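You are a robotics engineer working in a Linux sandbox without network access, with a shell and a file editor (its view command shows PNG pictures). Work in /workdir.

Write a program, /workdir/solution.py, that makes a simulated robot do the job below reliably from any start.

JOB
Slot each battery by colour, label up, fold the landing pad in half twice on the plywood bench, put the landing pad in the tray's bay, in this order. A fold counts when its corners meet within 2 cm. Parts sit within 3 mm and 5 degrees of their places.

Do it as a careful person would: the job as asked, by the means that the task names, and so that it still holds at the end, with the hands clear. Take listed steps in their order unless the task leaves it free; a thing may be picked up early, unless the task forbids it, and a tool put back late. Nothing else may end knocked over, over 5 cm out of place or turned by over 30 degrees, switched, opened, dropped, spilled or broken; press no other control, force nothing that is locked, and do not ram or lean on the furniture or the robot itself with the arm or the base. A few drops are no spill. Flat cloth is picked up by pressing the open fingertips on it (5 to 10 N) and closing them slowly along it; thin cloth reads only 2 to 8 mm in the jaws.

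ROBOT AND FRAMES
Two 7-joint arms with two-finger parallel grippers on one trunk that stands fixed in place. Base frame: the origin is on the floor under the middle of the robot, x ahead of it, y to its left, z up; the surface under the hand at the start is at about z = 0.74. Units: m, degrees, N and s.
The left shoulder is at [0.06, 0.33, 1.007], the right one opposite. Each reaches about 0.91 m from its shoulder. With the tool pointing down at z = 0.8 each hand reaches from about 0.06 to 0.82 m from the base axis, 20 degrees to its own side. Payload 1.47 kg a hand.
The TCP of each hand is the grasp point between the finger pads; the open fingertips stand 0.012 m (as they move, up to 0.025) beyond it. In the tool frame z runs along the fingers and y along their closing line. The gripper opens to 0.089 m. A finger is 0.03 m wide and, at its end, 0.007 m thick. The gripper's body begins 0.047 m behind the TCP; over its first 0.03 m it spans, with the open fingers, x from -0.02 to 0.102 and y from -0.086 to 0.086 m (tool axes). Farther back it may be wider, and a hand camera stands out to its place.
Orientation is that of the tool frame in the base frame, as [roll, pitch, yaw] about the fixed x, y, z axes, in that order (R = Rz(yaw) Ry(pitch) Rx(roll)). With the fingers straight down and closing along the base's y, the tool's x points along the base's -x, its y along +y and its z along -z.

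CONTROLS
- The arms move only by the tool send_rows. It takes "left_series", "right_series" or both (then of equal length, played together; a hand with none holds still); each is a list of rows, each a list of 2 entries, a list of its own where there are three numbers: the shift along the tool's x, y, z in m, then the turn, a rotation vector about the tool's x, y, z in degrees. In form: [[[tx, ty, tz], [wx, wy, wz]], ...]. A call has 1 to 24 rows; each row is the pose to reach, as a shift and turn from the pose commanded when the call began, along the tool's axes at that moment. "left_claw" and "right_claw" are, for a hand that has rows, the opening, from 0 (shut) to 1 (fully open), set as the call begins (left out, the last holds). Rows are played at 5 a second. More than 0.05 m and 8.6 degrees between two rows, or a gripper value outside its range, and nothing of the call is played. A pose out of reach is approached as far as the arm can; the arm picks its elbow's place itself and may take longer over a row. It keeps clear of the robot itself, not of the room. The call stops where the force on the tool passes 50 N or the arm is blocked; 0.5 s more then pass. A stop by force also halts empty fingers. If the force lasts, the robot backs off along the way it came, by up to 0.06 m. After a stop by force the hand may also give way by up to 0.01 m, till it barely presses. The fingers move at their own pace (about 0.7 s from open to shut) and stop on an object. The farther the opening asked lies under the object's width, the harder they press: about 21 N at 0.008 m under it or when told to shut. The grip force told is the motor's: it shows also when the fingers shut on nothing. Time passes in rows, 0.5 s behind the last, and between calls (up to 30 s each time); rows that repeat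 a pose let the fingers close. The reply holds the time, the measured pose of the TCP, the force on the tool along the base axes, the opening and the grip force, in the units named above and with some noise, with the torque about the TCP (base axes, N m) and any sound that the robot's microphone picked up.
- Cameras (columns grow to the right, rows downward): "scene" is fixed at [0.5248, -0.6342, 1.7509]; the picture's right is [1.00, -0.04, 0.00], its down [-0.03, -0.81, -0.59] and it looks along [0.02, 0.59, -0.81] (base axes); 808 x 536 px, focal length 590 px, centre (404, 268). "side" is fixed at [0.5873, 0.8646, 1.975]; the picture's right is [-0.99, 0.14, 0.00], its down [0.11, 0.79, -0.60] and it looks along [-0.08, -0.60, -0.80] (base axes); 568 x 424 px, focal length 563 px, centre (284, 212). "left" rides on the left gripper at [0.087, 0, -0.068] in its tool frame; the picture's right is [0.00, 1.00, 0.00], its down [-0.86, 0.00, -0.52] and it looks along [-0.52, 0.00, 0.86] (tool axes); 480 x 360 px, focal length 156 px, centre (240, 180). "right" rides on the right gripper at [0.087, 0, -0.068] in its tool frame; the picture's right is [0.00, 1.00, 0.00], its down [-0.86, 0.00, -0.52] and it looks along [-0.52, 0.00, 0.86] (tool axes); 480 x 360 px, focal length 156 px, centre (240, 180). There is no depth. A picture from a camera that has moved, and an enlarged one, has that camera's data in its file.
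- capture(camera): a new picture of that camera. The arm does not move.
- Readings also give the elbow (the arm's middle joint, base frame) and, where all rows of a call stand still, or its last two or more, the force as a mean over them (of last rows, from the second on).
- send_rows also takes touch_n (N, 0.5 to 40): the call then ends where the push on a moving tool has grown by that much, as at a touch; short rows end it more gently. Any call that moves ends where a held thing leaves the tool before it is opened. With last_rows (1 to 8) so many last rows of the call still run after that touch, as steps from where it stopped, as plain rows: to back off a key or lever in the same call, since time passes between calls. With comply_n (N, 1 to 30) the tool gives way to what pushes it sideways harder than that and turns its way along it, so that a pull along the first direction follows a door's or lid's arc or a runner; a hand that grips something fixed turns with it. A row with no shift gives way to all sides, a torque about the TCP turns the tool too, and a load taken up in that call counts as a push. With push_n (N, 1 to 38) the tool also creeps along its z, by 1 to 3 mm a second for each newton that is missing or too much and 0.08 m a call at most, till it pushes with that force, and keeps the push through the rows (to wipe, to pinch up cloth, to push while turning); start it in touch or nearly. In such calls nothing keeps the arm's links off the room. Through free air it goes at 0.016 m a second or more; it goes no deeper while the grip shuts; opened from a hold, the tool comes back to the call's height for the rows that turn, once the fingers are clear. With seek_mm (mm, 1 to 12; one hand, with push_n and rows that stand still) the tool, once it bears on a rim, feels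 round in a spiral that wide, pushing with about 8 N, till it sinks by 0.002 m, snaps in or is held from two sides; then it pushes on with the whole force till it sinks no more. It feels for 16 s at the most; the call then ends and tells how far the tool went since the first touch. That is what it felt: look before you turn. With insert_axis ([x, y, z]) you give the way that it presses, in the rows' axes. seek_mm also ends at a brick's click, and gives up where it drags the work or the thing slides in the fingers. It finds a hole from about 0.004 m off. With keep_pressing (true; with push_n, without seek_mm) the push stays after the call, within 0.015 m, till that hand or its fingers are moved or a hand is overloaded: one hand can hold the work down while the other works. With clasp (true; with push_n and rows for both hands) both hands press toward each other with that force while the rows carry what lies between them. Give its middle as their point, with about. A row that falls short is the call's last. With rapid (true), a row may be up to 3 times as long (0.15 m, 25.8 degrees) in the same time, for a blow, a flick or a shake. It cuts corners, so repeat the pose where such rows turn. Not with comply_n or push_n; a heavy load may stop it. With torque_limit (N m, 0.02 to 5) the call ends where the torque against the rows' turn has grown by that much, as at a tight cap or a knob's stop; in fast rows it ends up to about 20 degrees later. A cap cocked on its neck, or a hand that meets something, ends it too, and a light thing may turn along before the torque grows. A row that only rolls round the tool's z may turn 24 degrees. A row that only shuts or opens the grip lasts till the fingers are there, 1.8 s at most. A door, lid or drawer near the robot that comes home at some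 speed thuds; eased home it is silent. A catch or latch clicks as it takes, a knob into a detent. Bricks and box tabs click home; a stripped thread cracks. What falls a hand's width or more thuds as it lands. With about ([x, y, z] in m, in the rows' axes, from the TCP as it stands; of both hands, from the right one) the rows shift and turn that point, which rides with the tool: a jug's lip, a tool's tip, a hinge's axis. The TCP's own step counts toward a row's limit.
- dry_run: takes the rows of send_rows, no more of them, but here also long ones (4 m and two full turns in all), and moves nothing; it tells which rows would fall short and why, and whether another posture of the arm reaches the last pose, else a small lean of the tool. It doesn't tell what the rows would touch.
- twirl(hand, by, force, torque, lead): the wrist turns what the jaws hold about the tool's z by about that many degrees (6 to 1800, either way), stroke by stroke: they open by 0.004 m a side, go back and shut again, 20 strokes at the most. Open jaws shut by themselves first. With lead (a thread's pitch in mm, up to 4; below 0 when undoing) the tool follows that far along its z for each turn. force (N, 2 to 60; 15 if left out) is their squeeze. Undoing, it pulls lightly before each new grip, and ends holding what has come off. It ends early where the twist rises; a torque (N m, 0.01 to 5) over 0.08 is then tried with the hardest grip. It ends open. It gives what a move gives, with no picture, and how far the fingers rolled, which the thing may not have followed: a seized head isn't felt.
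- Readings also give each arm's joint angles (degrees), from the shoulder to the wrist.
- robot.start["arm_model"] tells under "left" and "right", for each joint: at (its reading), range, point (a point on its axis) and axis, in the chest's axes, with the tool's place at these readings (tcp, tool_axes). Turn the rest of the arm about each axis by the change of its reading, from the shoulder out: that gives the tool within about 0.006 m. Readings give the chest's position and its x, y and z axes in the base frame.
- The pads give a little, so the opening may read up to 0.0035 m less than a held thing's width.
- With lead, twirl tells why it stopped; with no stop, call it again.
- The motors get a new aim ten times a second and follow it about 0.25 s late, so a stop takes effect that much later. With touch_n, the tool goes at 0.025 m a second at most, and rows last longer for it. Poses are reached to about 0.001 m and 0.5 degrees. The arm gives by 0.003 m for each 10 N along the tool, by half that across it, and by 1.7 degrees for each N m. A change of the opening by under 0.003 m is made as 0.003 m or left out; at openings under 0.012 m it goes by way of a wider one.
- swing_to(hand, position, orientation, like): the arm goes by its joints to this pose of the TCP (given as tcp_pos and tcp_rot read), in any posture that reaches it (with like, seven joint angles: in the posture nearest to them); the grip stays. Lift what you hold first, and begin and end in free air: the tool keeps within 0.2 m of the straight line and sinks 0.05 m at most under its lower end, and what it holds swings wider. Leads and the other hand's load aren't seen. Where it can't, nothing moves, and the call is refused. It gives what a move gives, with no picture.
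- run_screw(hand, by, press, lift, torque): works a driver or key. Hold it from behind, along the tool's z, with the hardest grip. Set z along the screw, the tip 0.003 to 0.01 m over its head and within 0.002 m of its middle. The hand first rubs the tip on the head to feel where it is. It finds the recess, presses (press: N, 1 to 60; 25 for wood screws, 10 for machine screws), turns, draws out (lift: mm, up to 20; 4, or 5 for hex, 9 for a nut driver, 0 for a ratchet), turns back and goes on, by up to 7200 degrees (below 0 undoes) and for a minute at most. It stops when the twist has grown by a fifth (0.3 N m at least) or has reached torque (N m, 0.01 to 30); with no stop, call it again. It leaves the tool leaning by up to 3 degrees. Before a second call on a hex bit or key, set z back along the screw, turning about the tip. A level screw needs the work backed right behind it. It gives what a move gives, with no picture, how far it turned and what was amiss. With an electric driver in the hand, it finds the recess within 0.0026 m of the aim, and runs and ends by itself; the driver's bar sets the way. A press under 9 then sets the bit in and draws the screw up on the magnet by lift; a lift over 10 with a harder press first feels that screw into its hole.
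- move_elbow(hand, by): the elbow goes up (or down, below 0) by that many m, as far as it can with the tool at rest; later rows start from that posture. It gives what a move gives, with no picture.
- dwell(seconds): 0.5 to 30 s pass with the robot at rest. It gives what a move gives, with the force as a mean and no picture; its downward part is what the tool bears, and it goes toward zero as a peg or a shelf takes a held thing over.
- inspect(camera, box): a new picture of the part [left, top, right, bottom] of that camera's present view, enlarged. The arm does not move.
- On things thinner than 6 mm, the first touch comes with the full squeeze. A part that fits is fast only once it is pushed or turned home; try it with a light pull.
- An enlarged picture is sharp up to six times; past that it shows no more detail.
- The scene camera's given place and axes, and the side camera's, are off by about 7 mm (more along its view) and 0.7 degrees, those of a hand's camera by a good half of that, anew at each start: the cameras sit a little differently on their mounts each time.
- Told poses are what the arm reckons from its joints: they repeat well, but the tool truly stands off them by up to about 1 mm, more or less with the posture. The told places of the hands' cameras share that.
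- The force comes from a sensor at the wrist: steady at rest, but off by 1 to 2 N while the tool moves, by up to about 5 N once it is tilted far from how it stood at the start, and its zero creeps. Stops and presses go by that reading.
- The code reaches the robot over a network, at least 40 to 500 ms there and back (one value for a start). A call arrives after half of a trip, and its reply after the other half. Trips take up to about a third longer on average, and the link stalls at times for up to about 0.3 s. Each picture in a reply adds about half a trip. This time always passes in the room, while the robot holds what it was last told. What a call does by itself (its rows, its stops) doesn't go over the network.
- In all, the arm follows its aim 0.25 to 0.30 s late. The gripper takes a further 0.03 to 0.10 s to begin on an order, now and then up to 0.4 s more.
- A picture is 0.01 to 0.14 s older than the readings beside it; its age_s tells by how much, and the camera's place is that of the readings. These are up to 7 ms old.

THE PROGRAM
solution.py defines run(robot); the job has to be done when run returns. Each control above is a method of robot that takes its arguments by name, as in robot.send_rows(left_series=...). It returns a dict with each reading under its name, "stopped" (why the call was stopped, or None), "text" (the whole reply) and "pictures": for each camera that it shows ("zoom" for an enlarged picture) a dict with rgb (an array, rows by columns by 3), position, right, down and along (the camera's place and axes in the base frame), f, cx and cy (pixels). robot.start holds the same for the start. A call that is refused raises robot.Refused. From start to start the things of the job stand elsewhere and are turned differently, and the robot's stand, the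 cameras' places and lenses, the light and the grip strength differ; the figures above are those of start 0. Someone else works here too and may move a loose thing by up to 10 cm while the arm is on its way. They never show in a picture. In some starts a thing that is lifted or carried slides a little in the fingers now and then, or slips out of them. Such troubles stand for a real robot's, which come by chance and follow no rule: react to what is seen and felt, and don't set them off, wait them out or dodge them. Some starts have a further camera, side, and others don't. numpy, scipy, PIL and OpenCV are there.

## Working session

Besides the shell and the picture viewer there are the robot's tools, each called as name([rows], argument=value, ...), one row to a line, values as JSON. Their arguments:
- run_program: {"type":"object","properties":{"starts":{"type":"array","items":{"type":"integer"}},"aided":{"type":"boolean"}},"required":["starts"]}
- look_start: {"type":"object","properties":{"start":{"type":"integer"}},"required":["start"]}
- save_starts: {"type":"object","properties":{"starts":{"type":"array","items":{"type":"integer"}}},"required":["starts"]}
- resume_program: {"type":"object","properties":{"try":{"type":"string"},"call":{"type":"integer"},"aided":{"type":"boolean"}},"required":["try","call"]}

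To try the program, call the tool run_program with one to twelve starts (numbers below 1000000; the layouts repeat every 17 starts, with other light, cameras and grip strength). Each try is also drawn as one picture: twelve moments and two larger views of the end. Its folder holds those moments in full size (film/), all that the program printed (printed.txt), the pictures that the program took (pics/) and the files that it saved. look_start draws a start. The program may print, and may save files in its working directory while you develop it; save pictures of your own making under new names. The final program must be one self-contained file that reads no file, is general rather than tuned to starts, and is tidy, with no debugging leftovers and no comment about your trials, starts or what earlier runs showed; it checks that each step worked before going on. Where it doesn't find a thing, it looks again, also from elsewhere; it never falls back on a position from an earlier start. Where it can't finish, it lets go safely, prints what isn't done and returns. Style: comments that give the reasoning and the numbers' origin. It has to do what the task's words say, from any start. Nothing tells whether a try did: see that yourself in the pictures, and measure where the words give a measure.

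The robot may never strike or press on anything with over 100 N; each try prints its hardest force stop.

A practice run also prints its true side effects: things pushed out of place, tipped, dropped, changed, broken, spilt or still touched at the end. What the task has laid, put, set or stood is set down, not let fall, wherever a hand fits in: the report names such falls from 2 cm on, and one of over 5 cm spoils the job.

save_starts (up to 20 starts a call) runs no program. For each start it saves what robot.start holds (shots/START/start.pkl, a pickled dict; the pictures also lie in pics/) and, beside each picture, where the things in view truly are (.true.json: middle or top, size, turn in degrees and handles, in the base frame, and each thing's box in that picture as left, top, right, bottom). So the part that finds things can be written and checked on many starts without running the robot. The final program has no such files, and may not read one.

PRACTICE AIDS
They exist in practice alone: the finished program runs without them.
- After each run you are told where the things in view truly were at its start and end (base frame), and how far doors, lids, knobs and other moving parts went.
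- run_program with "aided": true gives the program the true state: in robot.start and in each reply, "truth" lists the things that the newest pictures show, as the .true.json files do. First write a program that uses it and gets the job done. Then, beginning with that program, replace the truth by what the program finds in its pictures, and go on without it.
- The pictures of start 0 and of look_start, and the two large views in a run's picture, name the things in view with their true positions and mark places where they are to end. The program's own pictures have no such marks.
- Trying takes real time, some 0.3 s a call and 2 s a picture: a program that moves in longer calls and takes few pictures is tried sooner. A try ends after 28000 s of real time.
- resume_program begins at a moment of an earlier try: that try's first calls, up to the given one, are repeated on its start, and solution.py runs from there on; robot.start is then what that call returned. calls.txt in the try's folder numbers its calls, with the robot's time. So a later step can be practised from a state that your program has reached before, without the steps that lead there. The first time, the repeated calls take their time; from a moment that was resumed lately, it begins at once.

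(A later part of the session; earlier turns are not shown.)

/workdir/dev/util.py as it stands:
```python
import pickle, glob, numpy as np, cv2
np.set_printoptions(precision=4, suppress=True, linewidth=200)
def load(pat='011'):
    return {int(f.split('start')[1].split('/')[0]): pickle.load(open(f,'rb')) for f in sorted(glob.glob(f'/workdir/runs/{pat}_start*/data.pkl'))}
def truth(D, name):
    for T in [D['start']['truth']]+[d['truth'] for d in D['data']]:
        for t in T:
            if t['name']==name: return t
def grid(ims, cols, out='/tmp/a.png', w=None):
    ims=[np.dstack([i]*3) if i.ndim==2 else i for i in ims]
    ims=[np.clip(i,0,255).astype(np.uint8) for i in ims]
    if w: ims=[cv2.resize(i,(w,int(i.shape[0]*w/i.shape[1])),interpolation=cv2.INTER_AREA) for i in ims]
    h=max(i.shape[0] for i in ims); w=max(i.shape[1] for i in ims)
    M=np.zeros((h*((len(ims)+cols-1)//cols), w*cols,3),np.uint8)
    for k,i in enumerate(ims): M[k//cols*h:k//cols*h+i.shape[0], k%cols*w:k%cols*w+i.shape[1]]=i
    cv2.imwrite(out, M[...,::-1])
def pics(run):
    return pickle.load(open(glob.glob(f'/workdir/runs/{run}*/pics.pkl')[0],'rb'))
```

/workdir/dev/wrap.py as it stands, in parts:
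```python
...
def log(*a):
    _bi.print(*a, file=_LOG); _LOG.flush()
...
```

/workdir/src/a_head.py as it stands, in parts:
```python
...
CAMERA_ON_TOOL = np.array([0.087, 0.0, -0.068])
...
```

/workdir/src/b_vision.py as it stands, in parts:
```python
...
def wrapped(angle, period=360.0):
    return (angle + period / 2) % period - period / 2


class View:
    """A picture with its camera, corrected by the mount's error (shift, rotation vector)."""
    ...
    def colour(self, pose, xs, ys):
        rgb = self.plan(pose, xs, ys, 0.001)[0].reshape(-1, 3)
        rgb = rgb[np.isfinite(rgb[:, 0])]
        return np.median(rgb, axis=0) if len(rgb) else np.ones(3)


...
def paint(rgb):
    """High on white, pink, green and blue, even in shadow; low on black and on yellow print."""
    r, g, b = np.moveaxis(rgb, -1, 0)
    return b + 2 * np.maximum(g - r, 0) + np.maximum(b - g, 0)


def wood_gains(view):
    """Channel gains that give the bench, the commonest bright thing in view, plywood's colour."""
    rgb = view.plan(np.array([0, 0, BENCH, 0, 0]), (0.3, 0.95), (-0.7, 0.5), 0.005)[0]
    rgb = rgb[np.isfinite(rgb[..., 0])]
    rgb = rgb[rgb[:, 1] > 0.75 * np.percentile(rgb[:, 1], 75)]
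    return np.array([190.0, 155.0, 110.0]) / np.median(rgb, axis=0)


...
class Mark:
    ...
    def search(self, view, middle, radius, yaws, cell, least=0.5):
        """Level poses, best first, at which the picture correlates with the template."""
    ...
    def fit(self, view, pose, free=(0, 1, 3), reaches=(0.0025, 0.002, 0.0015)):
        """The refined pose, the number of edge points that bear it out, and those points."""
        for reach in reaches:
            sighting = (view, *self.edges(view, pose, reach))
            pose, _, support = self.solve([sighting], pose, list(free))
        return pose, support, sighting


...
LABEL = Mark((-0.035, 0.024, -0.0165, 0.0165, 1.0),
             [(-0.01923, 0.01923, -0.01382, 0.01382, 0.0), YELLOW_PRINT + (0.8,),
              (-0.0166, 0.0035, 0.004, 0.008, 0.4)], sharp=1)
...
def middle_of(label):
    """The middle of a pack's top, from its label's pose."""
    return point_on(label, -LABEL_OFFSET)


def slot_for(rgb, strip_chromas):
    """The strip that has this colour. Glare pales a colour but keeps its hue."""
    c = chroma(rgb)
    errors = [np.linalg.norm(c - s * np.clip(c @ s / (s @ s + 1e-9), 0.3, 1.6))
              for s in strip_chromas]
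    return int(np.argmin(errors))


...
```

run_program(starts=[1,2,4,5,6,8,9,10,11,13,14,15], aided=true)

```text
start 1: the program ran to its end; ended at 90 s after 72 calls; force stops 0; side effects: none; picture: runs/013_start1/film.png
truly, at the start (base frame, m): green flight pack middle [0.621, -0.187, 0.756], turned -103.0 degrees; pink flight pack middle [0.532, -0.118, 0.756], turned -58.0 degrees; white flight pack middle [0.527, -0.215, 0.756], turned -88.0 degrees; blue flight pack middle [0.633, -0.063, 0.756], turned -109.0 degrees; landing pad middle [0.607, 0.151, 0.741], its own corners [[0.469, 0.334, 0.741], [0.428, 0.01, 0.741], [0.757, -0.026, 0.741], [0.668, 0.167, 0.741]], 88% lying open; plywood bench top [0.625, -0.325, 0.74], turned -90.0 degrees; tray's bay top [0.714, -0.45, 0.744], turned -90.0 degrees; grey field tray middle [0.67, -0.45, 0.758], turned -90.0 degrees
truly, at the end (base frame, m): green flight pack middle [0.621, -0.187, 0.756], turned -103.0 degrees; pink flight pack middle [0.454, -0.114, 0.756], turned -87.0 degrees; white flight pack middle [0.538, -0.488, 0.772], turned -90.0 degrees; blue flight pack middle [0.538, -0.562, 0.772], turned -90.0 degrees; landing pad middle [0.607, 0.151, 0.741], its own corners [[0.469, 0.334, 0.741], [0.428, 0.01, 0.741], [0.757, -0.026, 0.741], [0.668, 0.167, 0.741]], 88% lying open; plywood bench top [0.625, -0.325, 0.74], turned -90.0 degrees; tray's bay top [0.714, -0.45, 0.744], turned -90.0 degrees; grey field tray middle [0.67, -0.45, 0.758], turned -90.0 degrees; white lead middle [0.6, 0.535, 0.742]

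start 2: the program ran to its end; ended at 133 s after 125 calls; force stops 0; side effects: none; picture: runs/013_start2/film.png
truly, at the start (base frame, m): green flight pack middle [0.625, -0.108, 0.756], turned -74.0 degrees; pink flight pack middle [0.543, 0.014, 0.756], turned -91.0 degrees; white flight pack middle [0.549, -0.097, 0.756], turned -73.0 degrees; blue flight pack middle [0.615, 0.042, 0.756], turned -106.0 degrees; landing pad middle [0.62, 0.303, 0.741], its own corners [[0.458, 0.467, 0.741], [0.461, 0.14, 0.741], [0.791, 0.148, 0.741], [0.677, 0.327, 0.741]], 88% lying open; plywood bench top [0.625, -0.225, 0.74], turned -90.0 degrees; tray's bay top [0.714, -0.35, 0.744], turned -90.0 degrees; grey field tray middle [0.67, -0.35, 0.758], turned -90.0 degrees
truly, at the end (base frame, m): green flight pack middle [0.537, -0.238, 0.779], turned -90.0 degrees; pink flight pack middle [0.537, -0.315, 0.78], turned -89.0 degrees; white flight pack middle [0.538, -0.387, 0.772], turned -89.0 degrees; blue flight pack middle [0.538, -0.462, 0.772], turned -90.0 degrees; landing pad middle [0.62, 0.303, 0.741], its own corners [[0.458, 0.467, 0.741], [0.461, 0.14, 0.741], [0.791, 0.148, 0.741], [0.677, 0.327, 0.741]], 88% lying open; plywood bench top [0.625, -0.225, 0.74], turned -90.0 degrees; tray's bay top [0.714, -0.35, 0.744], turned -90.0 degrees; grey field tray middle [0.67, -0.35, 0.758], turned -90.0 degrees; white lead middle [0.6, 0.635, 0.742]

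start 4: the program ran to its end; ended at 83 s after 53 calls; force stops 0; side effects: none; picture: runs/013_start4/film.png
truly, at the start (base frame, m): green flight pack middle [0.646, -0.225, 0.756], turned -112.0 degrees; pink flight pack middle [0.568, -0.121, 0.756], turned -112.0 degrees; white flight pack middle [0.572, -0.218, 0.756], turned -120.0 degrees; blue flight pack middle [0.651, -0.054, 0.756], turned -75.0 degrees; landing pad middle [0.671, 0.148, 0.741], its own corners [[0.517, 0.318, 0.741], [0.507, -0.009, 0.741], [0.837, -0.014, 0.741], [0.73, 0.169, 0.741]], 88% lying open; plywood bench top [0.625, -0.325, 0.74], turned -90.0 degrees; tray's bay top [0.714, -0.45, 0.744], turned -90.0 degrees; grey field tray middle [0.67, -0.45, 0.758], turned -90.0 degrees
truly, at the end (base frame, m): green flight pack middle [0.646, -0.225, 0.756], turned -112.0 degrees; pink flight pack middle [0.538, -0.414, 0.772], turned -90.0 degrees; white flight pack middle [0.572, -0.218, 0.756], turned -120.0 degrees; blue flight pack middle [0.537, -0.562, 0.772], turned -90.0 degrees; landing pad middle [0.671, 0.148, 0.741], its own corners [[0.517, 0.318, 0.741], [0.507, -0.009, 0.741], [0.837, -0.014, 0.741], [0.73, 0.169, 0.741]], 88% lying open; plywood bench top [0.625, -0.325, 0.74], turned -90.0 degrees; tray's bay top [0.714, -0.45, 0.744], turned -90.0 degrees; grey field tray middle [0.67, -0.45, 0.758], turned -90.0 degrees; white lead middle [0.6, 0.535, 0.742]

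start 5: the program ran to its end; ended at 105 s after 87 calls; force stops 0; side effects: none; picture: runs/013_start5/film.png
truly, at the start (base frame, m): green flight pack middle [0.632, -0.166, 0.756], turned -82.0 degrees; pink flight pack middle [0.542, -0.04, 0.756], turned -106.0 degrees; white flight pack middle [0.557, -0.144, 0.756], turned -87.0 degrees; blue flight pack middle [0.64, -0.029, 0.756], turned -72.0 degrees; landing pad middle [0.617, 0.171, 0.741], its own corners [[0.452, 0.332, 0.741], [0.462, 0.005, 0.741], [0.792, 0.02, 0.741], [0.674, 0.196, 0.741]], 89% lying open; plywood bench top [0.625, -0.275, 0.74], turned -90.0 degrees; tray's bay top [0.714, -0.4, 0.744], turned -90.0 degrees; grey field tray middle [0.67, -0.4, 0.758], turned -90.0 degrees
truly, at the end (base frame, m): green flight pack middle [0.537, -0.29, 0.772], turned -90.0 degrees; pink flight pack middle [0.537, -0.364, 0.772], turned -90.0 degrees; white flight pack middle [0.537, -0.438, 0.772], turned -90.0 degrees; blue flight pack middle [0.537, -0.512, 0.772], turned -90.0 degrees; landing pad middle [0.617, 0.171, 0.741], its own corners [[0.452, 0.332, 0.741], [0.462, 0.005, 0.741], [0.792, 0.02, 0.741], [0.674, 0.196, 0.741]], 89% lying open; plywood bench top [0.625, -0.275, 0.74], turned -90.0 degrees; tray's bay top [0.714, -0.4, 0.744], turned -90.0 degrees; grey field tray middle [0.67, -0.4, 0.758], turned -90.0 degrees; white lead middle [0.6, 0.585, 0.742]

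start 6: the program ran to its end; ended at 90 s after 77 calls; force stops 0; side effects: none; picture: runs/013_start6/film.png
truly, at the start (base frame, m): green flight pack middle [0.635, -0.203, 0.756], turned -100.0 degrees; pink flight pack middle [0.571, -0.061, 0.756], turned -113.0 degrees; white flight pack middle [0.563, -0.204, 0.756], turned -72.0 degrees; blue flight pack middle [0.666, -0.069, 0.756], turned -88.0 degrees; landing pad middle [0.719, 0.181, 0.741], its own corners [[0.604, 0.38, 0.741], [0.525, 0.063, 0.741], [0.847, -0.012, 0.741], [0.782, 0.19, 0.741]], 89% lying open; plywood bench top [0.625, -0.325, 0.74], turned -90.0 degrees; tray's bay top [0.714, -0.45, 0.744], turned -90.0 degrees; grey field tray middle [0.67, -0.45, 0.758], turned -90.0 degrees
truly, at the end (base frame, m): green flight pack middle [0.635, -0.203, 0.756], turned -100.0 degrees; pink flight pack middle [0.538, -0.414, 0.772], turned -90.0 degrees; white flight pack middle [0.488, -0.163, 0.756], turned -62.0 degrees; blue flight pack middle [0.537, -0.562, 0.772], turned -89.0 degrees; landing pad middle [0.719, 0.181, 0.741], its own corners [[0.604, 0.38, 0.741], [0.525, 0.063, 0.741], [0.847, -0.012, 0.741], [0.782, 0.19, 0.741]], 89% lying open; plywood bench top [0.625, -0.325, 0.74], turned -90.0 degrees; tray's bay top [0.714, -0.45, 0.744], turned -90.0 degrees; grey field tray middle [0.67, -0.45, 0.758], turned -90.0 degrees; white lead middle [0.6, 0.535, 0.742]

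start 8: the program ran to its end; ended at 117 s after 87 calls; force stops 0; side effects: none; picture: runs/013_start8/film.png
truly, at the start (base frame, m): green flight pack middle [0.643, -0.079, 0.756], turned -81.0 degrees; pink flight pack middle [0.566, 0.032, 0.756], turned -83.0 degrees; white flight pack middle [0.57, -0.139, 0.756], turned -95.0 degrees; blue flight pack middle [0.637, 0.04, 0.756], turned -87.0 degrees; landing pad middle [0.683, 0.241, 0.741], its own corners [[0.545, 0.425, 0.741], [0.504, 0.101, 0.741], [0.832, 0.064, 0.741], [0.744, 0.257, 0.741]], 88% lying open; plywood bench top [0.625, -0.225, 0.74], turned -90.0 degrees; tray's bay top [0.714, -0.35, 0.744], turned -90.0 degrees; grey field tray middle [0.67, -0.35, 0.758], turned -90.0 degrees
truly, at the end (base frame, m): green flight pack middle [0.538, -0.239, 0.772], turned -90.0 degrees; pink flight pack middle [0.538, -0.313, 0.772], turned -90.0 degrees; white flight pack middle [0.538, -0.387, 0.772], turned -90.0 degrees; blue flight pack middle [0.537, -0.462, 0.772], turned -90.0 degrees; landing pad middle [0.683, 0.241, 0.741], its own corners [[0.545, 0.425, 0.741], [0.504, 0.101, 0.741], [0.832, 0.064, 0.741], [0.744, 0.257, 0.741]], 88% lying open; plywood bench top [0.625, -0.225, 0.74], turned -90.0 degrees; tray's bay top [0.714, -0.35, 0.744], turned -90.0 degrees; grey field tray middle [0.67, -0.35, 0.758], turned -90.0 degrees; white lead middle [0.6, 0.635, 0.742]

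start 9: the program ran to its end; ended at 87 s after 67 calls; force stops 0; side effects: none; picture: runs/013_start9/film.png
truly, at the start (base frame, m): green flight pack middle [0.628, -0.166, 0.756], turned -98.0 degrees; pink flight pack middle [0.574, -0.06, 0.756], turned -69.0 degrees; white flight pack middle [0.532, -0.152, 0.756], turned -82.0 degrees; blue flight pack middle [0.639, -0.023, 0.756], turned -81.0 degrees; landing pad middle [0.697, 0.206, 0.741], its own corners [[0.58, 0.404, 0.741], [0.503, 0.086, 0.741], [0.825, 0.014, 0.741], [0.759, 0.215, 0.741]], 88% lying open; plywood bench top [0.625, -0.275, 0.74], turned -90.0 degrees; tray's bay top [0.714, -0.4, 0.744], turned -90.0 degrees; grey field tray middle [0.67, -0.4, 0.758], turned -90.0 degrees
truly, at the end (base frame, m): green flight pack middle [0.628, -0.166, 0.756], turned -98.0 degrees; pink flight pack middle [0.431, -0.332, 0.756], turned -90.0 degrees; white flight pack middle [0.537, -0.438, 0.772], turned -90.0 degrees; blue flight pack middle [0.537, -0.512, 0.772], turned -90.0 degrees; landing pad middle [0.697, 0.206, 0.741], its own corners [[0.58, 0.404, 0.741], [0.503, 0.086, 0.741], [0.825, 0.014, 0.741], [0.759, 0.215, 0.741]], 88% lying open; plywood bench top [0.625, -0.275, 0.74], turned -90.0 degrees; tray's bay top [0.714, -0.4, 0.744], turned -90.0 degrees; grey field tray middle [0.67, -0.4, 0.758], turned -90.0 degrees; white lead middle [0.6, 0.585, 0.742]

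start 10: the program ran to its end; ended at 156 s after 103 calls; force stops 0; side effects: none; picture: runs/013_start10/film.png
truly, at the start (base frame, m): green flight pack middle [0.656, -0.137, 0.756], turned -112.0 degrees; pink flight pack middle [0.53, -0.078, 0.756], turned -102.0 degrees; white flight pack middle [0.553, -0.178, 0.756], turned -111.0 degrees; blue flight pack middle [0.66, -0.048, 0.756], turned -76.0 degrees; landing pad middle [0.682, 0.2, 0.741], its own corners [[0.487, 0.322, 0.741], [0.566, 0.004, 0.741], [0.885, 0.089, 0.741], [0.733, 0.237, 0.741]], 89% lying open; plywood bench top [0.625, -0.275, 0.74], turned -90.0 degrees; tray's bay top [0.714, -0.4, 0.744], turned -90.0 degrees; grey field tray middle [0.67, -0.4, 0.758], turned -90.0 degrees
truly, at the end (base frame, m): green flight pack middle [0.537, -0.29, 0.772], turned -90.0 degrees; pink flight pack middle [0.538, -0.366, 0.78], turned -90.0 degrees; white flight pack middle [0.538, -0.436, 0.772], turned -90.0 degrees; blue flight pack middle [0.538, -0.512, 0.772], turned -90.0 degrees; landing pad middle [0.682, 0.2, 0.741], its own corners [[0.487, 0.322, 0.741], [0.566, 0.004, 0.741], [0.885, 0.089, 0.741], [0.733, 0.237, 0.741]], 89% lying open; plywood bench top [0.625, -0.275, 0.74], turned -90.0 degrees; tray's bay top [0.714, -0.4, 0.744], turned -90.0 degrees; grey field tray middle [0.67, -0.4, 0.758], turned -90.0 degrees; white lead middle [0.6, 0.585, 0.742]

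start 11: the program ran to its end; ended at 84 s after 64 calls; force stops 0; side effects: none; picture: runs/013_start11/film.png
truly, at the start (base frame, m): green flight pack middle [0.627, -0.217, 0.756], turned -97.0 degrees; pink flight pack middle [0.531, -0.084, 0.756], turned -88.0 degrees; white flight pack middle [0.552, -0.174, 0.756], turned -82.0 degrees; blue flight pack middle [0.608, -0.072, 0.756], turned -93.0 degrees; landing pad middle [0.626, 0.127, 0.741], its own corners [[0.451, 0.276, 0.741], [0.483, -0.05, 0.741], [0.811, -0.012, 0.741], [0.682, 0.156, 0.741]], 88% lying open; plywood bench top [0.625, -0.325, 0.74], turned -90.0 degrees; tray's bay top [0.714, -0.45, 0.744], turned -90.0 degrees
truly, at the end (base frame, m): green flight pack middle [0.627, -0.217, 0.756], turned -97.0 degrees; pink flight pack middle [0.52, -0.085, 0.756], turned -76.0 degrees; white flight pack middle [0.434, -0.305, 0.756], turned -90.0 degrees; blue flight pack middle [0.538, -0.562, 0.772], turned -90.0 degrees; landing pad middle [0.626, 0.127, 0.741], its own corners [[0.451, 0.276, 0.741], [0.483, -0.05, 0.741], [0.811, -0.012, 0.741], [0.682, 0.156, 0.741]], 88% lying open; plywood bench top [0.625, -0.325, 0.74], turned -90.0 degrees; tray's bay top [0.714, -0.45, 0.744], turned -90.0 degrees; grey field tray middle [0.67, -0.45, 0.758], turned -90.0 degrees; white lead middle [0.6, 0.535, 0.742]

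start 13: the program ran to its end; ended at 86 s after 63 calls; force stops 0; side effects: none; picture: runs/013_start13/film.png
truly, at the start (base frame, m): green flight pack middle [0.672, -0.087, 0.756], turned -95.0 degrees; pink flight pack middle [0.522, 0.023, 0.756], turned -79.0 degrees; white flight pack middle [0.521, -0.073, 0.756], turned -81.0 degrees; blue flight pack middle [0.639, 0.076, 0.756], turned -69.0 degrees; landing pad middle [0.696, 0.274, 0.741], its own corners [[0.552, 0.453, 0.741], [0.522, 0.127, 0.741], [0.851, 0.102, 0.741], [0.756, 0.292, 0.741]], 88% lying open; plywood bench top [0.625, -0.175, 0.74], turned -90.0 degrees; tray's bay top [0.714, -0.3, 0.744], turned -90.0 degrees; grey field tray middle [0.67, -0.3, 0.758], turned -90.0 degrees
truly, at the end (base frame, m): green flight pack middle [0.47, -0.087, 0.756], turned -90.0 degrees; pink flight pack middle [0.488, 0.024, 0.756], turned -83.0 degrees; white flight pack middle [0.537, -0.337, 0.772], turned -90.0 degrees; blue flight pack middle [0.639, 0.076, 0.756], turned -69.0 degrees; landing pad middle [0.696, 0.274, 0.741], its own corners [[0.552, 0.453, 0.741], [0.522, 0.127, 0.741], [0.851, 0.102, 0.741], [0.756, 0.292, 0.741]], 88% lying open; plywood bench top [0.625, -0.175, 0.74], turned -90.0 degrees; tray's bay top [0.714, -0.3, 0.744], turned -90.0 degrees; grey field tray middle [0.67, -0.3, 0.758], turned -90.0 degrees

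start 14: the program ran to its end; ended at 134 s after 104 calls; force stops 0; side effects: none; picture: runs/013_start14/film.png
truly, at the start (base frame, m): green flight pack middle [0.667, -0.139, 0.756], turned -65.0 degrees; pink flight pack middle [0.577, -0.002, 0.756], turned -84.0 degrees; white flight pack middle [0.567, -0.124, 0.756], turned -118.0 degrees; blue flight pack middle [0.652, -0.018, 0.756], turned -95.0 degrees; landing pad middle [0.6, 0.225, 0.741], its own corners [[0.468, 0.414, 0.741], [0.416, 0.091, 0.741], [0.743, 0.043, 0.741], [0.661, 0.239, 0.741]], 88% lying open; plywood bench top [0.625, -0.275, 0.74], turned -90.0 degrees; tray's bay top [0.714, -0.4, 0.744], turned -90.0 degrees; grey field tray middle [0.67, -0.4, 0.758], turned -90.0 degrees
truly, at the end (base frame, m): green flight pack middle [0.538, -0.288, 0.772], turned -90.0 degrees; pink flight pack middle [0.538, -0.366, 0.78], turned -90.0 degrees; white flight pack middle [0.537, -0.438, 0.772], turned -90.0 degrees; blue flight pack middle [0.537, -0.512, 0.772], turned -90.0 degrees; landing pad middle [0.6, 0.225, 0.741], its own corners [[0.468, 0.414, 0.741], [0.416, 0.091, 0.741], [0.743, 0.043, 0.741], [0.661, 0.239, 0.741]], 88% lying open; plywood bench top [0.625, -0.275, 0.74], turned -90.0 degrees; tray's bay top [0.714, -0.4, 0.744], turned -90.0 degrees; grey field tray middle [0.67, -0.4, 0.758], turned -90.0 degrees; white lead middle [0.6, 0.585, 0.742]

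start 15: the program ran to its end; ended at 105 s after 87 calls; force stops 0; side effects: none; picture: runs/013_start15/film.png
truly, at the start (base frame, m): green flight pack middle [0.665, -0.072, 0.756], turned -89.0 degrees; pink flight pack middle [0.526, -0.024, 0.756], turned -81.0 degrees; white flight pack middle [0.575, -0.107, 0.756], turned -106.0 degrees; blue flight pack middle [0.635, 0.04, 0.756], turned -105.0 degrees; landing pad middle [0.697, 0.306, 0.741], its own corners [[0.537, 0.472, 0.741], [0.536, 0.145, 0.741], [0.866, 0.149, 0.741], [0.755, 0.33, 0.741]], 88% lying open; plywood bench top [0.625, -0.225, 0.74], turned -90.0 degrees; tray's bay top [0.714, -0.35, 0.744], turned -90.0 degrees; grey field tray middle [0.67, -0.35, 0.758], turned -90.0 degrees
truly, at the end (base frame, m): green flight pack middle [0.537, -0.239, 0.772], turned -90.0 degrees; pink flight pack middle [0.538, -0.313, 0.772], turned -90.0 degrees; white flight pack middle [0.538, -0.387, 0.772], turned -90.0 degrees; blue flight pack middle [0.538, -0.462, 0.772], turned -90.0 degrees; landing pad middle [0.697, 0.306, 0.741], its own corners [[0.537, 0.472, 0.741], [0.536, 0.145, 0.741], [0.866, 0.149, 0.741], [0.755, 0.33, 0.741]], 88% lying open; plywood bench top [0.625, -0.225, 0.74], turned -90.0 degrees; tray's bay top [0.714, -0.35, 0.744], turned -90.0 degrees; grey field tray middle [0.67, -0.35, 0.758], turned -90.0 degrees; white lead middle [0.6, 0.635, 0.742]
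```

```bash
cd /workdir; for s in 1 2 4 6 9 10 11 13 14; do echo "== $s"; grep -h -E "^(survey|gripped|over|  err|  INS|SLIP|moved|far|no label|slotted NOT)|STOP" runs/013_start$s/log.txt | grep -v "the force on the tool changed" | sed -E "s/'size': \[[^]]*\], //; s/flight pack//; s/'foot_top_z'//; s/Pack\(label.*//; s/ +/ /g" | cut -c1-250 ; done > /tmp/o.txt; grep -E "SLIP|STOP|survey|==|moved|far" /tmp/o.txt; grep -A30 "== 2" /tmp/o.txt | cut -c1-210
```

```text
== 1
survey 3 [
#44 60.6 [] {} r: [0.4296, -0.1474, 0.8266] [179.8, -0.3, 89.8] F[0.1, 0.0, -0.3] w0.0/22.2 STOP stopped in row 9 (right hand): the held thing left the tool; the commanded pose is now the measured one 
SLIP {'name': 'pink ', 'centre': [0.454, -0.114, 0.756], 'yaw': -87.0, 'tilt': 0, : [0.74, 0.773]}
SLIP {'name': 'pink ', 'centre': [0.454, -0.114, 0.756], 'yaw': -87.0, 'tilt': 0, : [0.74, 0.773]}
== 2
survey 4 [
moved? [
== 4
survey 2 [
== 6
survey 3 [
SLIP {'name': 'white ', 'centre': [0.488, -0.163, 0.756], 'yaw': -62.0, 'tilt': 0, : [0.74, 0.773]}
SLIP {'name': 'white ', 'centre': [0.488, -0.163, 0.756], 'yaw': -62.0, 'tilt': 0, : [0.74, 0.773]}
== 9
survey 3 [
#44 60.7 [] {} r: [0.4585, -0.3663, 0.826] [-179.7, -0.2, 90.0] F[-0.2, -0.4, -0.2] w0.0/17.7 STOP stopped in row 20 (right hand): the held thing left the tool; the commanded pose is now the measured one 
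SLIP {'name': 'pink ', 'centre': [0.431, -0.332, 0.756], 'yaw': -90.0, 'tilt': 0, : [0.74, 0.773]}
SLIP {'name': 'pink ', 'centre': [0.431, -0.332, 0.756], 'yaw': -90.0, 'tilt': 0, : [0.74, 0.773]}
== 10
survey 4 [
== 11
survey 3 [
#27 40.7 [] {} r: [0.4619, -0.0831, 0.8257] [179.5, -0.1, 90.5] F[0.1, 0.2, -0.2] w0.0/20.0 STOP stopped in row 5 (right hand): the held thing left the tool; the commanded pose is now the measured one 
SLIP {'name': 'pink ', 'centre': [0.52, -0.085, 0.756], 'yaw': -76.0, 'tilt': 0, : [0.74, 0.773]}
SLIP {'name': 'pink ', 'centre': [0.52, -0.085, 0.756], 'yaw': -76.0, 'tilt': 0, : [0.74, 0.773]}
#41 55.9 [] {} r: [0.4325, -0.3674, 0.8253] [-179.9, -0.3, 90.2] F[-0.1, -0.1, 0.0] w0.0/22.6 STOP stopped in row 14 (right hand): the held thing left the tool; the commanded pose is now the measured one 
SLIP {'name': 'white ', 'centre': [0.434, -0.305, 0.756], 'yaw': -90.0, 'tilt': 0, : [0.74, 0.773]}
SLIP {'name': 'white ', 'centre': [0.434, -0.305, 0.756], 'yaw': -90.0, 'tilt': 0, : [0.74, 0.773]}
== 13
survey 4 [
#44 66.1 [] {} r: [0.4305, 0.0135, 0.826] [179.8, -0.3, 90.0] F[0.0, 0.1, -0.1] w0.0/21.3 STOP stopped in row 6 (right hand): the held thing left the tool; the commanded pose is now the measured one 
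SLIP {'name': 'pink ', 'centre': [0.488, 0.024, 0.756], 'yaw': -83.0, 'tilt': 0, : [0.74, 0.773]}
SLIP {'name': 'pink ', 'centre': [0.488, 0.024, 0.756], 'yaw': -83.0, 'tilt': 0, : [0.74, 0.773]}
far
#58 83.0 [] {} r: [0.4296, -0.1085, 0.8249] [179.9, -0.1, 90.0] F[0.0, 0.0, 0.0] w0.0/22.2 STOP stopped in row 12 (right hand): the held thing left the tool; the commanded pose is now the measured one 
SLIP {'name': 'green ', 'centre': [0.47, -0.087, 0.756], 'yaw': -90.0, 'tilt': 0, : [0.74, 0.773]}
SLIP {'name': 'green ', 'centre': [0.47, -0.087, 0.756], 'yaw': -90.0, 'tilt': 0, : [0.74, 0.773]}
== 14
survey 4 [
== 2
survey 4 [
moved? [
gripped 0.69 fixed [-0.3278 -0.0715 8.4993] -0.02 10 free [4.4666 0.9917 4.1067] 0.12 -0.42 12 {'name': 'pink ', 'centre': [0.568, 0.079, 0.756], 'yaw': -94.0, 'tilt': 0, : [0.74, 0.773]}
over 0.55 fixed [ 5.1969 -1.3838 4.0623] 0.32 11 free [ 4.0591 -1.2659 4.887 ] -0.06 -0.52 11 {'name': 'pink ', 'centre': [0.537, -0.314, 0.79], 'yaw': -90.0, 'tilt': 0, : [0.774, 0.807]}
 err [ 1.2962 -4.2468] 0.22847292656729223
 INSERT 0 False [-0.0962 0.2468]
over 0.58 fixed [ 4.3478 -1.0426 4.0554] 0.08 11 free [ 4.19 -1.0267 4.1574] -0.02 -0.09 11 {'name': 'pink ', 'centre': [0.537, -0.318, 0.792], 'yaw': -90.0, 'tilt': 0, : [0.775, 0.808]}
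 err [ 0.4148 -0.3729] -0.30699932221898507
 INSERT 1 False [ 0.2852 -0.1271]
over 0.54 fixed [4.6334 0.2248 4.1057] -0.25 12 free [5.1263 0.1848 3.6942] -0.06 0.47 11 {'name': 'pink ', 'centre': [0.537, -0.318, 0.791], 'yaw': -90.0, 'tilt': 0, : [0.775, 0.808]}
 err [ 0.4681 -0.5955] 0.1591353919221774
 INSERT 2 False [-0.1681 -0.7045]
over 0.47 fixed [ 4.7157 -0.7931 4.1504] 0.17 9 free [ 4.4877 -0.7598 4.4541] -0.15 0.65 11 {'name': 'pink ', 'centre': [0.537, -0.318, 0.791], 'yaw': -90.0, 'tilt': 1, : [0.774, 0.808]}
 err [ 0.8223 -0.134 ] 0.22324996212165615
 INSERT 3 False [ 0.1777 -0.566 ]
gripped 0.83 fixed [-0.1419 -0.2872 8.3016] 0.17 16 free [-0.7698 -0.296 8.7604] 0.15 -0.1 16 {'name': 'white ', 'centre': [0.549, -0.097, 0.756], 'yaw': -72.0, 'tilt': 0, : [0.74, 0.773]}
over 0.81 fixed [-1.0048 0.0704 8.7604] -0.11 16 free [-0.8372 0.0672 8.6189] 0.0 -0.22 16 {'name': 'white ', 'centre': [0.537, -0.389, 0.79], 'yaw': -90.0, 'tilt': 0, : [0.774, 0.807]}
 err [0.0152 1.7303] 0.3322506826997369
 INSERT 0 True [0.7848 0.4697]
gripped 0.57 fixed [-0.0221 0.1131 9.4003] 0.23 13 free [-0.048 0.1115 9.4162] 0.23 0.06 13 {'name': 'blue ', 'centre': [0.614, 0.042, 0.756], 'yaw': -107.0, 'tilt': 0, : [0.74, 0.773]}
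over 0.57 fixed [ 0.4584 -0.1738 9.4323] 0.14 16 free [ 0.7032 -0.1676 9.2445] 0.08 -0.14 16 {'name': 'blue ', 'centre': [0.538, -0.462, 0.791], 'yaw': -90.0, 'tilt': 0, : [0.774, 0.807]}
 err [-0.635 -0.1552] -0.3124894584630056
 INSERT 0 True [0.135 0.4552]
gripped 0.69 fixed [ 0.073 -0.079 8.9 ] -0.26 16 free [ 1.0193 -0.0612 8.2514] -0.12 -0.12 16 {'name': 'green ', 'centre': [0.626, -0.108, 0.757], 'yaw': -74.0, 'tilt': 0, : [0.741, 0.774]}
over 0.53 fixed [ 0.6399 -0.1008 8.2392] 0.13 14 free [ 0.8823 -0.0942 8.0927] 0.16 -0.07 14 {'name': 'green ', 'centre': [0.537, -0.24, 0.792], 'yaw': -90.0, 'tilt': 0, : [0.776, 0.809]}
 err [ 0.0245 -2.1538] -0.19046281948806154
 INSERT 0 False [0.4755 0.1538]
over 0.55 fixed [ 1.5519 -0.0694 8.2407] 0.34 13 free [ 0.8254 -0.0636 8.743 ] 0.26 -0.09 14 {'name': 'green ', 'centre': [0.536, -0.242, 0.792], 'yaw': -90.0, 'tilt': 0, : [0.775, 0.809]}
 err [1.3449 0.8988] -0.3034459208084854
 INSERT 1 False [0.3551 0.5012]
```

```bash
cd /workdir; grep -n -E "inhand|INSERT|^  tray" runs/013_start2/log.txt | grep -v capture | cut -c1-110 | head -50; python - <<'E'
import sys; sys.path.insert(0,'dev')
from util import *
P=pics('013_start2'); ns=[n for n in P if 'inhand' in P[n]['where'] and P[n]['pic']['f']>160]
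print(ns)
ims=[(P[n]['pic']['rgb']/255.)**0.6*255 for n in [ns[0],ns[1],ns[6],ns[8],ns[10],ns[11]]]
for s in (1,4,11): ims.append(pics(f'013_start{s}/')[18]['pic']['rgb'])
grid(ims,3)
E
```

```text
40:#31 inspect {'camera': 'right', 'box': [106, 133, 355, 320]} [look<inhand]
45:#35 inspect {'camera': 'right', 'box': [102, 125, 377, 331]} [look<inhand]
47:  tray [-0.0841  0.3154  0.0668] 24
52:  INSERT 0 False [-0.0962  0.2468]
55:#40 inspect {'camera': 'right', 'box': [103, 124, 377, 330]} [look<inhand]
57:  tray [0.032  0.2996 0.0722] 23
62:  INSERT 1 False [ 0.2852 -0.1271]
65:#45 inspect {'camera': 'right', 'box': [101, 126, 372, 329]} [look<inhand]
67:  tray [ 0.1839  0.3958 -0.0044] 24
72:  INSERT 2 False [-0.1681 -0.7045]
75:#50 inspect {'camera': 'right', 'box': [103, 126, 375, 330]} [look<inhand]
77:  tray [ 0.0736  0.4661 -0.023 ] 26
82:  INSERT 3 False [ 0.1777 -0.566 ]
97:#65 inspect {'camera': 'right', 'box': [146, 132, 376, 305]} [look<inhand]
101:#68 inspect {'camera': 'right', 'box': [111, 136, 361, 323]} [look<inhand]
103:  tray [-0.2048  0.3737  0.4313] 17
108:  INSERT 0 True [0.7848 0.4697]
122:#82 inspect {'camera': 'right', 'box': [101, 129, 331, 302]} [look<inhand]
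127:#86 inspect {'camera': 'right', 'box': [113, 135, 362, 322]} [look<inhand]
129:  tray [ 0.0258  0.4507 -0.1344] 15
134:  INSERT 0 True [0.135  0.4552]
148:#100 inspect {'camera': 'right', 'box': [140, 129, 373, 304]} [look<inhand]
152:#103 inspect {'camera': 'right', 'box': [110, 132, 364, 323]} [look<inhand]
154:  tray [ 0.1155 -1.6089 -0.0333] 29
159:  INSERT 0 False [0.4755 0.1538]
162:#108 inspect {'camera': 'right', 'box': [109, 133, 365, 324]} [look<inhand]
164:  tray [ 0.2465 -1.1067 -0.0431] 27
169:  INSERT 1 False [0.3551 0.5012]
172:#113 inspect {'camera': 'right', 'box': [109, 132, 364, 323]} [look<inhand]
174:  tray [ 0.1042 -1.3465 -0.0539] 31
179:  INSERT 2 False [-0.3296 -0.2876]
182:#118 inspect {'camera': 'right', 'box': [110, 132, 364, 322]} [look<inhand]
184:  tray [ 0.0233 -1.4728 -0.0382] 28
189:  INSERT 3 False [0.8478 0.2198]
[31, 35, 40, 45, 50, 65, 68, 82, 86, 100, 103, 108, 113, 118]Traceback (most recent call last):
  File "<stdin>", line 6, in <module>
  File "/workdir/dev/util.py", line 18, in pics
    return pickle.load(open(glob.glob(f'/workdir/runs/{run}*/pics.pkl')[0],'rb'))
                            ~~~~~~~~~~~~~~~~~~~~~~~~~~~~~~~~~~~~~~~~~~~^^^
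IndexError: list index out of range
```

View /tmp/a.png

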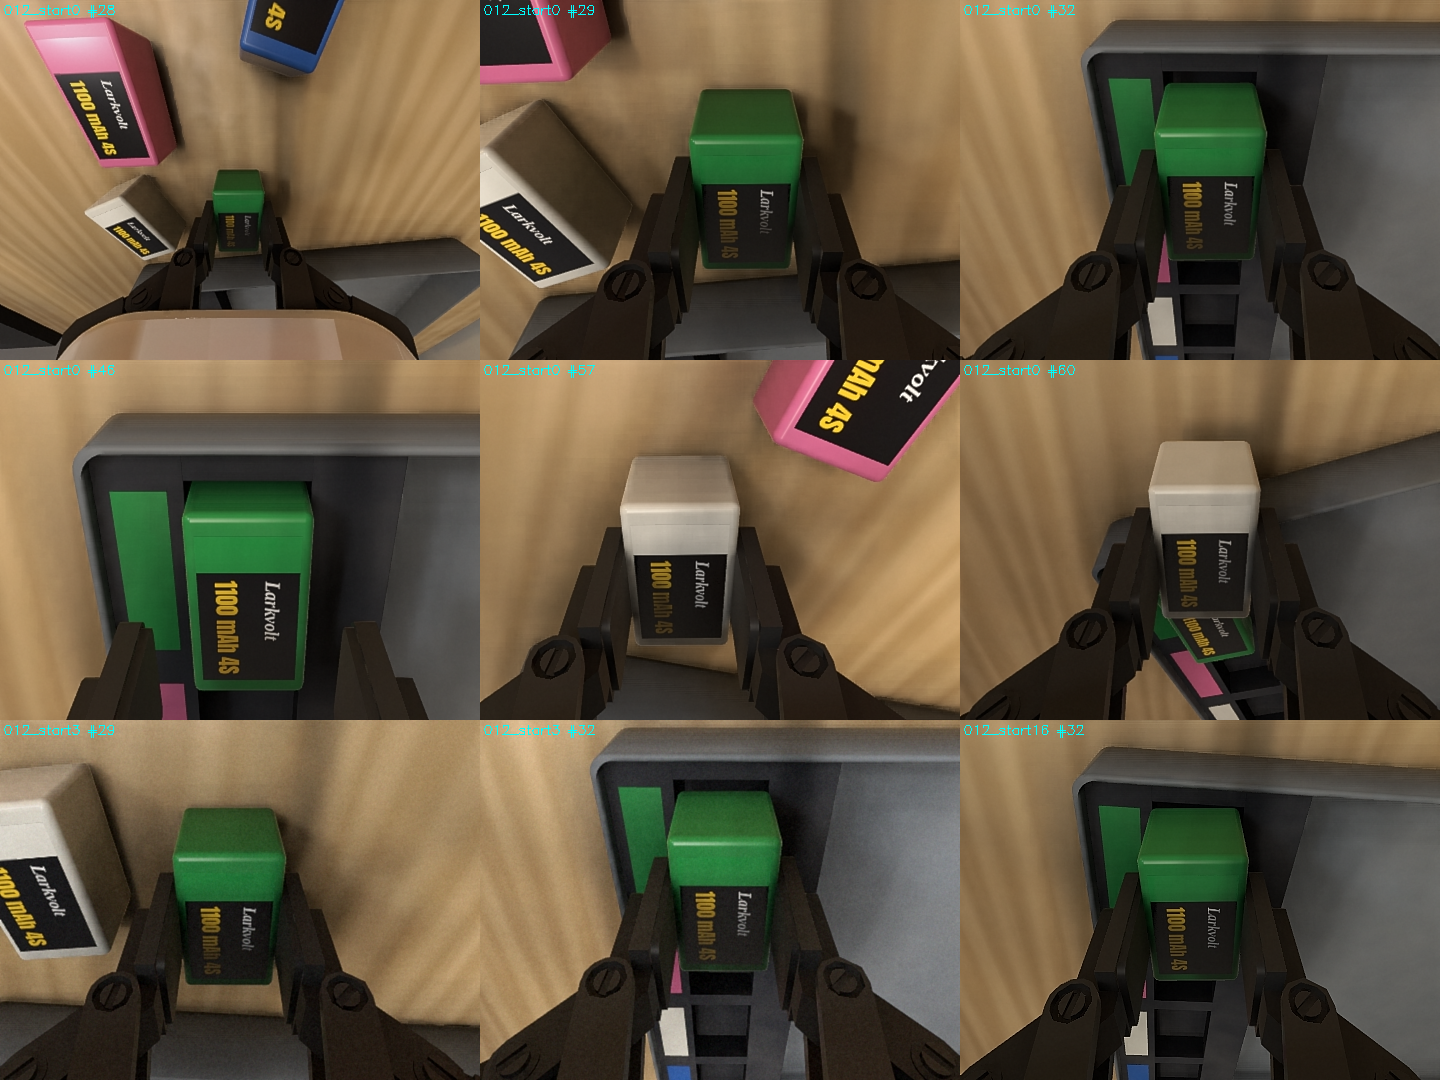

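```bash
cd /workdir; sed -i "s#glob.glob(f'/workdir/runs/{run}\*/pics.pkl')\[0\]#f'/workdir/runs/{run}/pics.pkl'#" dev/util.py; python - <<'E'
import sys; sys.path.insert(0,'dev')
from util import *
P=pics('013_start2'); ns=[n for n in P if 'inhand' in P[n]['where'] and P[n]['pic']['f']>160]
ims=[(P[n]['pic']['rgb']/255.)**0.6*255 for n in [ns[0],ns[1],ns[6],ns[8],ns[10],ns[11]]]
for s in (1,4,11): ims.append(pics(f'013_start{s}')[18]['pic']['rgb'])
grid(ims,3)
E
```

```text
(no output)
```

View /tmp/a.png

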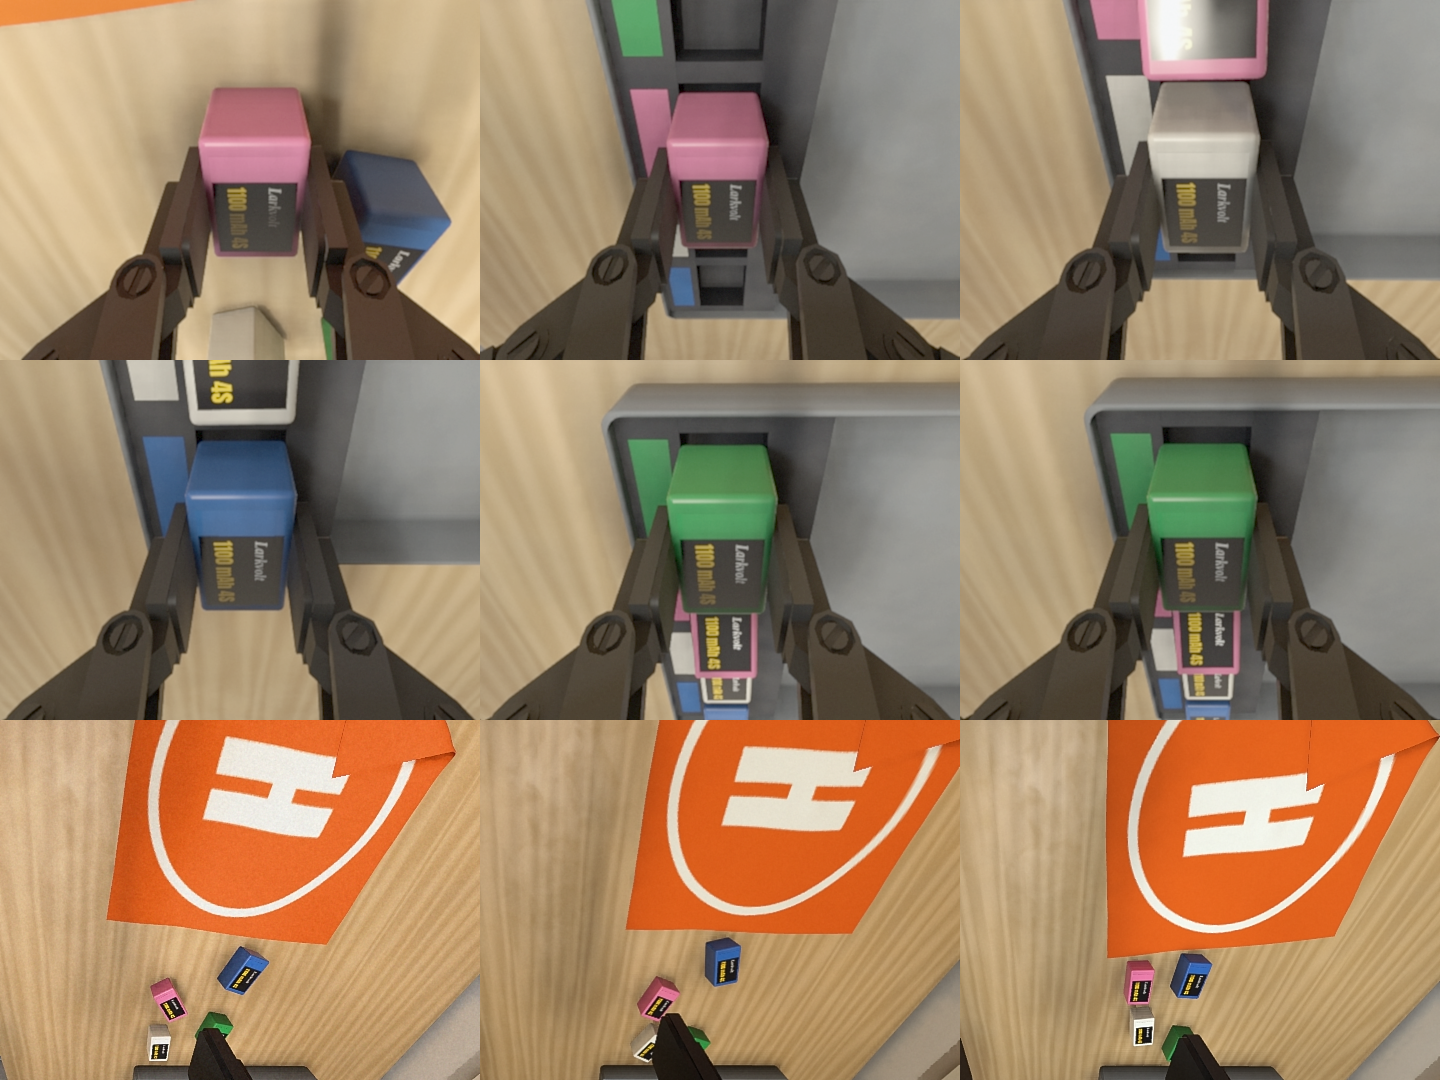

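```bash
cd /workdir; python - <<'E'
s=open('src/b_vision.py').read()
s=s.replace("return b + 2 * np.maximum(g - r, 0) + np.maximum(b - g, 0)","return b + 2 * np.abs(r - 1.2 * g + 0.2 * b) + np.maximum(b - g, 0)")
open('src/b_vision.py','w').write(s)
E
cat > /tmp/t.py <<'E'
import sys,re; sys.path.insert(0,'dev')
from util import *
exec(open('src/a_head.py').read()+open('src/b_vision.py').read()+open('src/c_arms.py').read())
for s in (1,2,4,5,6,8,9,10,11,13,14,15):
    P=pics(f'013_start{s}'); L=open(f'runs/013_start{s}/log.txt').read()
    m=np.array(re.search(r'cal \[.*?\] \[(.*?)\]',L).group(1).split(),float)
    g=wood_gains(View(P[3]['pic'],np.zeros(6),np.ones(3)))
    out=[]
    for n in P:
        if 'inhand' not in P[n]['where'] or P[n]['pic']['f']<160: continue
        v=View(P[n]['pic'],m,g)
        # tool frame from camera
        A=v.told_axes; a=np.radians(31.2)
        ty=A[0]; tz=-np.sin(a)*A[1]+np.cos(a)*A[2]; tx=np.cross(ty,tz); T=np.array([tx,ty,tz]); tcp=v.told_place-CAMERA_ON_TOOL@T
        yaw=np.degrees(np.arctan2(-tx[1],-tx[0]))
        l=np.r_[tcp+np.array([-0.0056,0,0.0085])@T,yaw,0]
        a_,sa,sg=LABEL.fit(v,l,reaches=(0.002,0.0015))
        b,sb,_=LABEL.fit(v,a_,free=(0,1,2,3,4),reaches=(0.0015,))
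        c=slot_for(v.colour(l,(-.032,-.022),(-.012,.012)),np.array([[-.83,-.66],[.67,.25],[.05,-.1],[-.56,.53]]))
        out.append('%s %5.1f %4.1f %4.1f %2d|%4.1f %4.1f'%('gpwb'[c],*(T@(middle_of(a_)-tcp)*1e3)[:2],wrapped(a_[3]-yaw),sa,(T@(middle_of(b)-tcp)*1e3)[2],b[4]))
    print(s); 
    for i in range(0,len(out),5): print('   ','   '.join(out[i:i+5]))
E
python /tmp/t.py
```

```text
1
    w  -1.2  0.4 -0.1 16| 8.2  0.4   w  -1.2  0.3 -0.1 16| 8.1  0.6   p  -1.0  0.3 -0.1 16| 8.6  0.1   b   0.1  0.4 -0.1 14| 8.7 -0.1   b   0.1  0.4 -0.3 15| 8.6  0.5
    b   0.0  0.4 -0.2 16| 8.7  0.4
2
    p   0.6  0.6 -0.1 16| 8.7 -0.1   p   0.5  0.6 -0.0 16| 8.7 -0.4   p   0.7  0.6  0.0 16| 8.8  0.1   p   0.5  0.6  0.1 14| 8.5  0.2   p   0.4  0.6  0.1 12| 8.6  0.8
    w   0.2  0.5  0.2 16| 8.6 -0.1   w   0.1  0.6  0.0 16| 8.6 -0.2   b   2.1  0.7  0.4 11| 9.2  0.0   b   1.9  0.6 -0.3 12| 8.9 -0.2   g   1.1  0.5 -0.0 16| 8.3 -0.2
    g   1.2  0.6  0.1 15| 8.2 -0.1   g   1.1  0.6  0.1 15| 8.3 -0.2   g   1.2  0.6  0.0 15| 8.1 -0.2   g   1.3  0.6  0.1 15| 8.2 -0.1
4
    p  -2.0  0.3 -2.2  7| 4.9  0.2   p  -1.6 -0.1  2.3  8| 4.9  0.4   b  -3.3  1.1  0.1  8|19.9 -2.8   b   0.6 -1.1 -0.3  3| 7.8  0.3
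5
    p   1.0  0.1 -0.5 16| 8.6  0.1   p   1.0  0.1 -0.5 16| 8.5 -0.1   w   2.1  0.1 -0.2 16| 8.9  0.2   w   2.1  0.1 -0.2 16| 8.9 -0.1   g   1.3  0.1 -0.4 15| 8.6  0.0
    g  -2.8  0.1 -0.2 13| 8.2  0.8   b   0.2  0.1  0.1 13| 7.4 -0.1   b   0.5  0.2 -0.1 12| 7.3 -0.8
6
    w  -0.3 -0.7 -1.1  4| 3.9 -86.3   p   0.9  0.1  0.1 16| 9.0 -0.1   p   1.0  0.0  0.3 16| 8.8 -0.3   b   0.6 -0.2 -1.0 11| 4.2  3.1   b   0.6  0.1 -0.3 13| 9.2 -0.5
    b   0.6 -0.0 -1.1 13| 9.8 -0.6   b   0.7 -0.1 -1.2 13| 4.3  2.4
8
    p   1.1  0.1 -0.2 14| 9.6  0.1   p   1.2 -0.0  0.2 16| 9.8 -0.3   w   0.7 -0.0  0.1 14| 8.6  0.3   w   0.7 -0.0 -0.0 15| 8.7  0.4   b  -2.3 -0.7 -4.6  8| 2.9  4.3
    b  -1.8 -0.0 -0.0 11| 8.7  1.6   g   1.1 -0.0 -0.1 15| 9.0  0.2   g   1.1 -0.0 -0.5 15| 9.0  0.1
9
    w   1.7 -0.0  0.2 16| 9.1 -0.3   w   1.7 -0.0  0.4 16| 9.0 -0.3   p   2.2  0.0 -0.1 15| 9.7 -0.1   b   1.2 -0.1 -0.6 14| 9.2 -0.3   b   1.3 -0.1  0.2 15| 9.4 -0.7
10
    p  -0.3 -0.3  0.3 12| 9.5  0.3   p  -0.0 -0.4  0.4 16| 9.5 -0.1   p  -0.0 -0.4  0.4 16| 9.5 -0.0   p   0.1 -0.3  0.2 16| 9.6 -0.1   p  -0.3 -0.4  0.6 13| 9.6  0.4
    w   0.6 -0.3  0.4 11| 9.4  0.6   w  -0.4 -0.4  0.3 12| 9.4  0.8   g   0.8 -0.1  0.3 10| 9.8  0.5   g  -0.5 -0.6 -0.4  8| 4.9  0.4   b   0.3 -0.4  0.2 14| 9.0 -0.1
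    b   0.3 -0.4 -0.5 10| 9.1  0.4
11
    p   0.1 -0.2  0.1 16| 8.5 -0.3   w   0.2 -0.2 -0.1 16| 8.2  0.3   b   0.7 -0.1  0.0 13| 8.3  0.0   b   0.7 -0.2 -0.1 13| 8.3 -0.4
13
    w   1.0 -0.0 -0.0 16| 8.8  0.1   w   0.8 -0.0  0.0 16| 8.9 -0.1   p   1.8 -0.1  0.0 16| 9.0  0.0   g   1.5  0.0  0.3 13| 8.4  0.2
14
    w   0.8  0.3 -0.2 12| 8.9  0.4   w   0.6  0.2 -0.2 16| 8.8  0.1   p  -0.4  0.2 -0.1 16| 8.4  0.2   p  -0.5  0.2  0.1 16| 8.5 -0.4   p  -0.4  0.2 -0.0 16| 8.5  0.1
    p  -0.5  0.2  0.3 16| 8.5 -0.2   p  -0.4  0.2  0.0 16| 8.4  0.3   b   0.6  0.2 -0.2 13| 8.2  0.4   b   0.5  0.3 -0.1 14| 8.2  0.7   g  -1.3  0.2 -0.3 16| 8.5  0.3
    g  -1.4  0.2 -0.3 14| 8.4 -0.1
15
    p   0.7 -0.3 -0.0 16| 9.0 -0.1   p   0.7 -0.3  0.3 16| 8.9  0.1   w   0.5 -0.3  0.3 15| 9.2  0.3   w   0.5 -0.3  0.1 15| 9.3  0.1   b   1.0 -0.3  0.5 12| 8.2  0.6
    b   0.7 -0.4 -0.2 14| 8.4 -0.4   g  -0.1 -0.4  0.2 13| 8.7  0.1   g  -0.0 -0.3  0.0 15| 8.7  0.2
```

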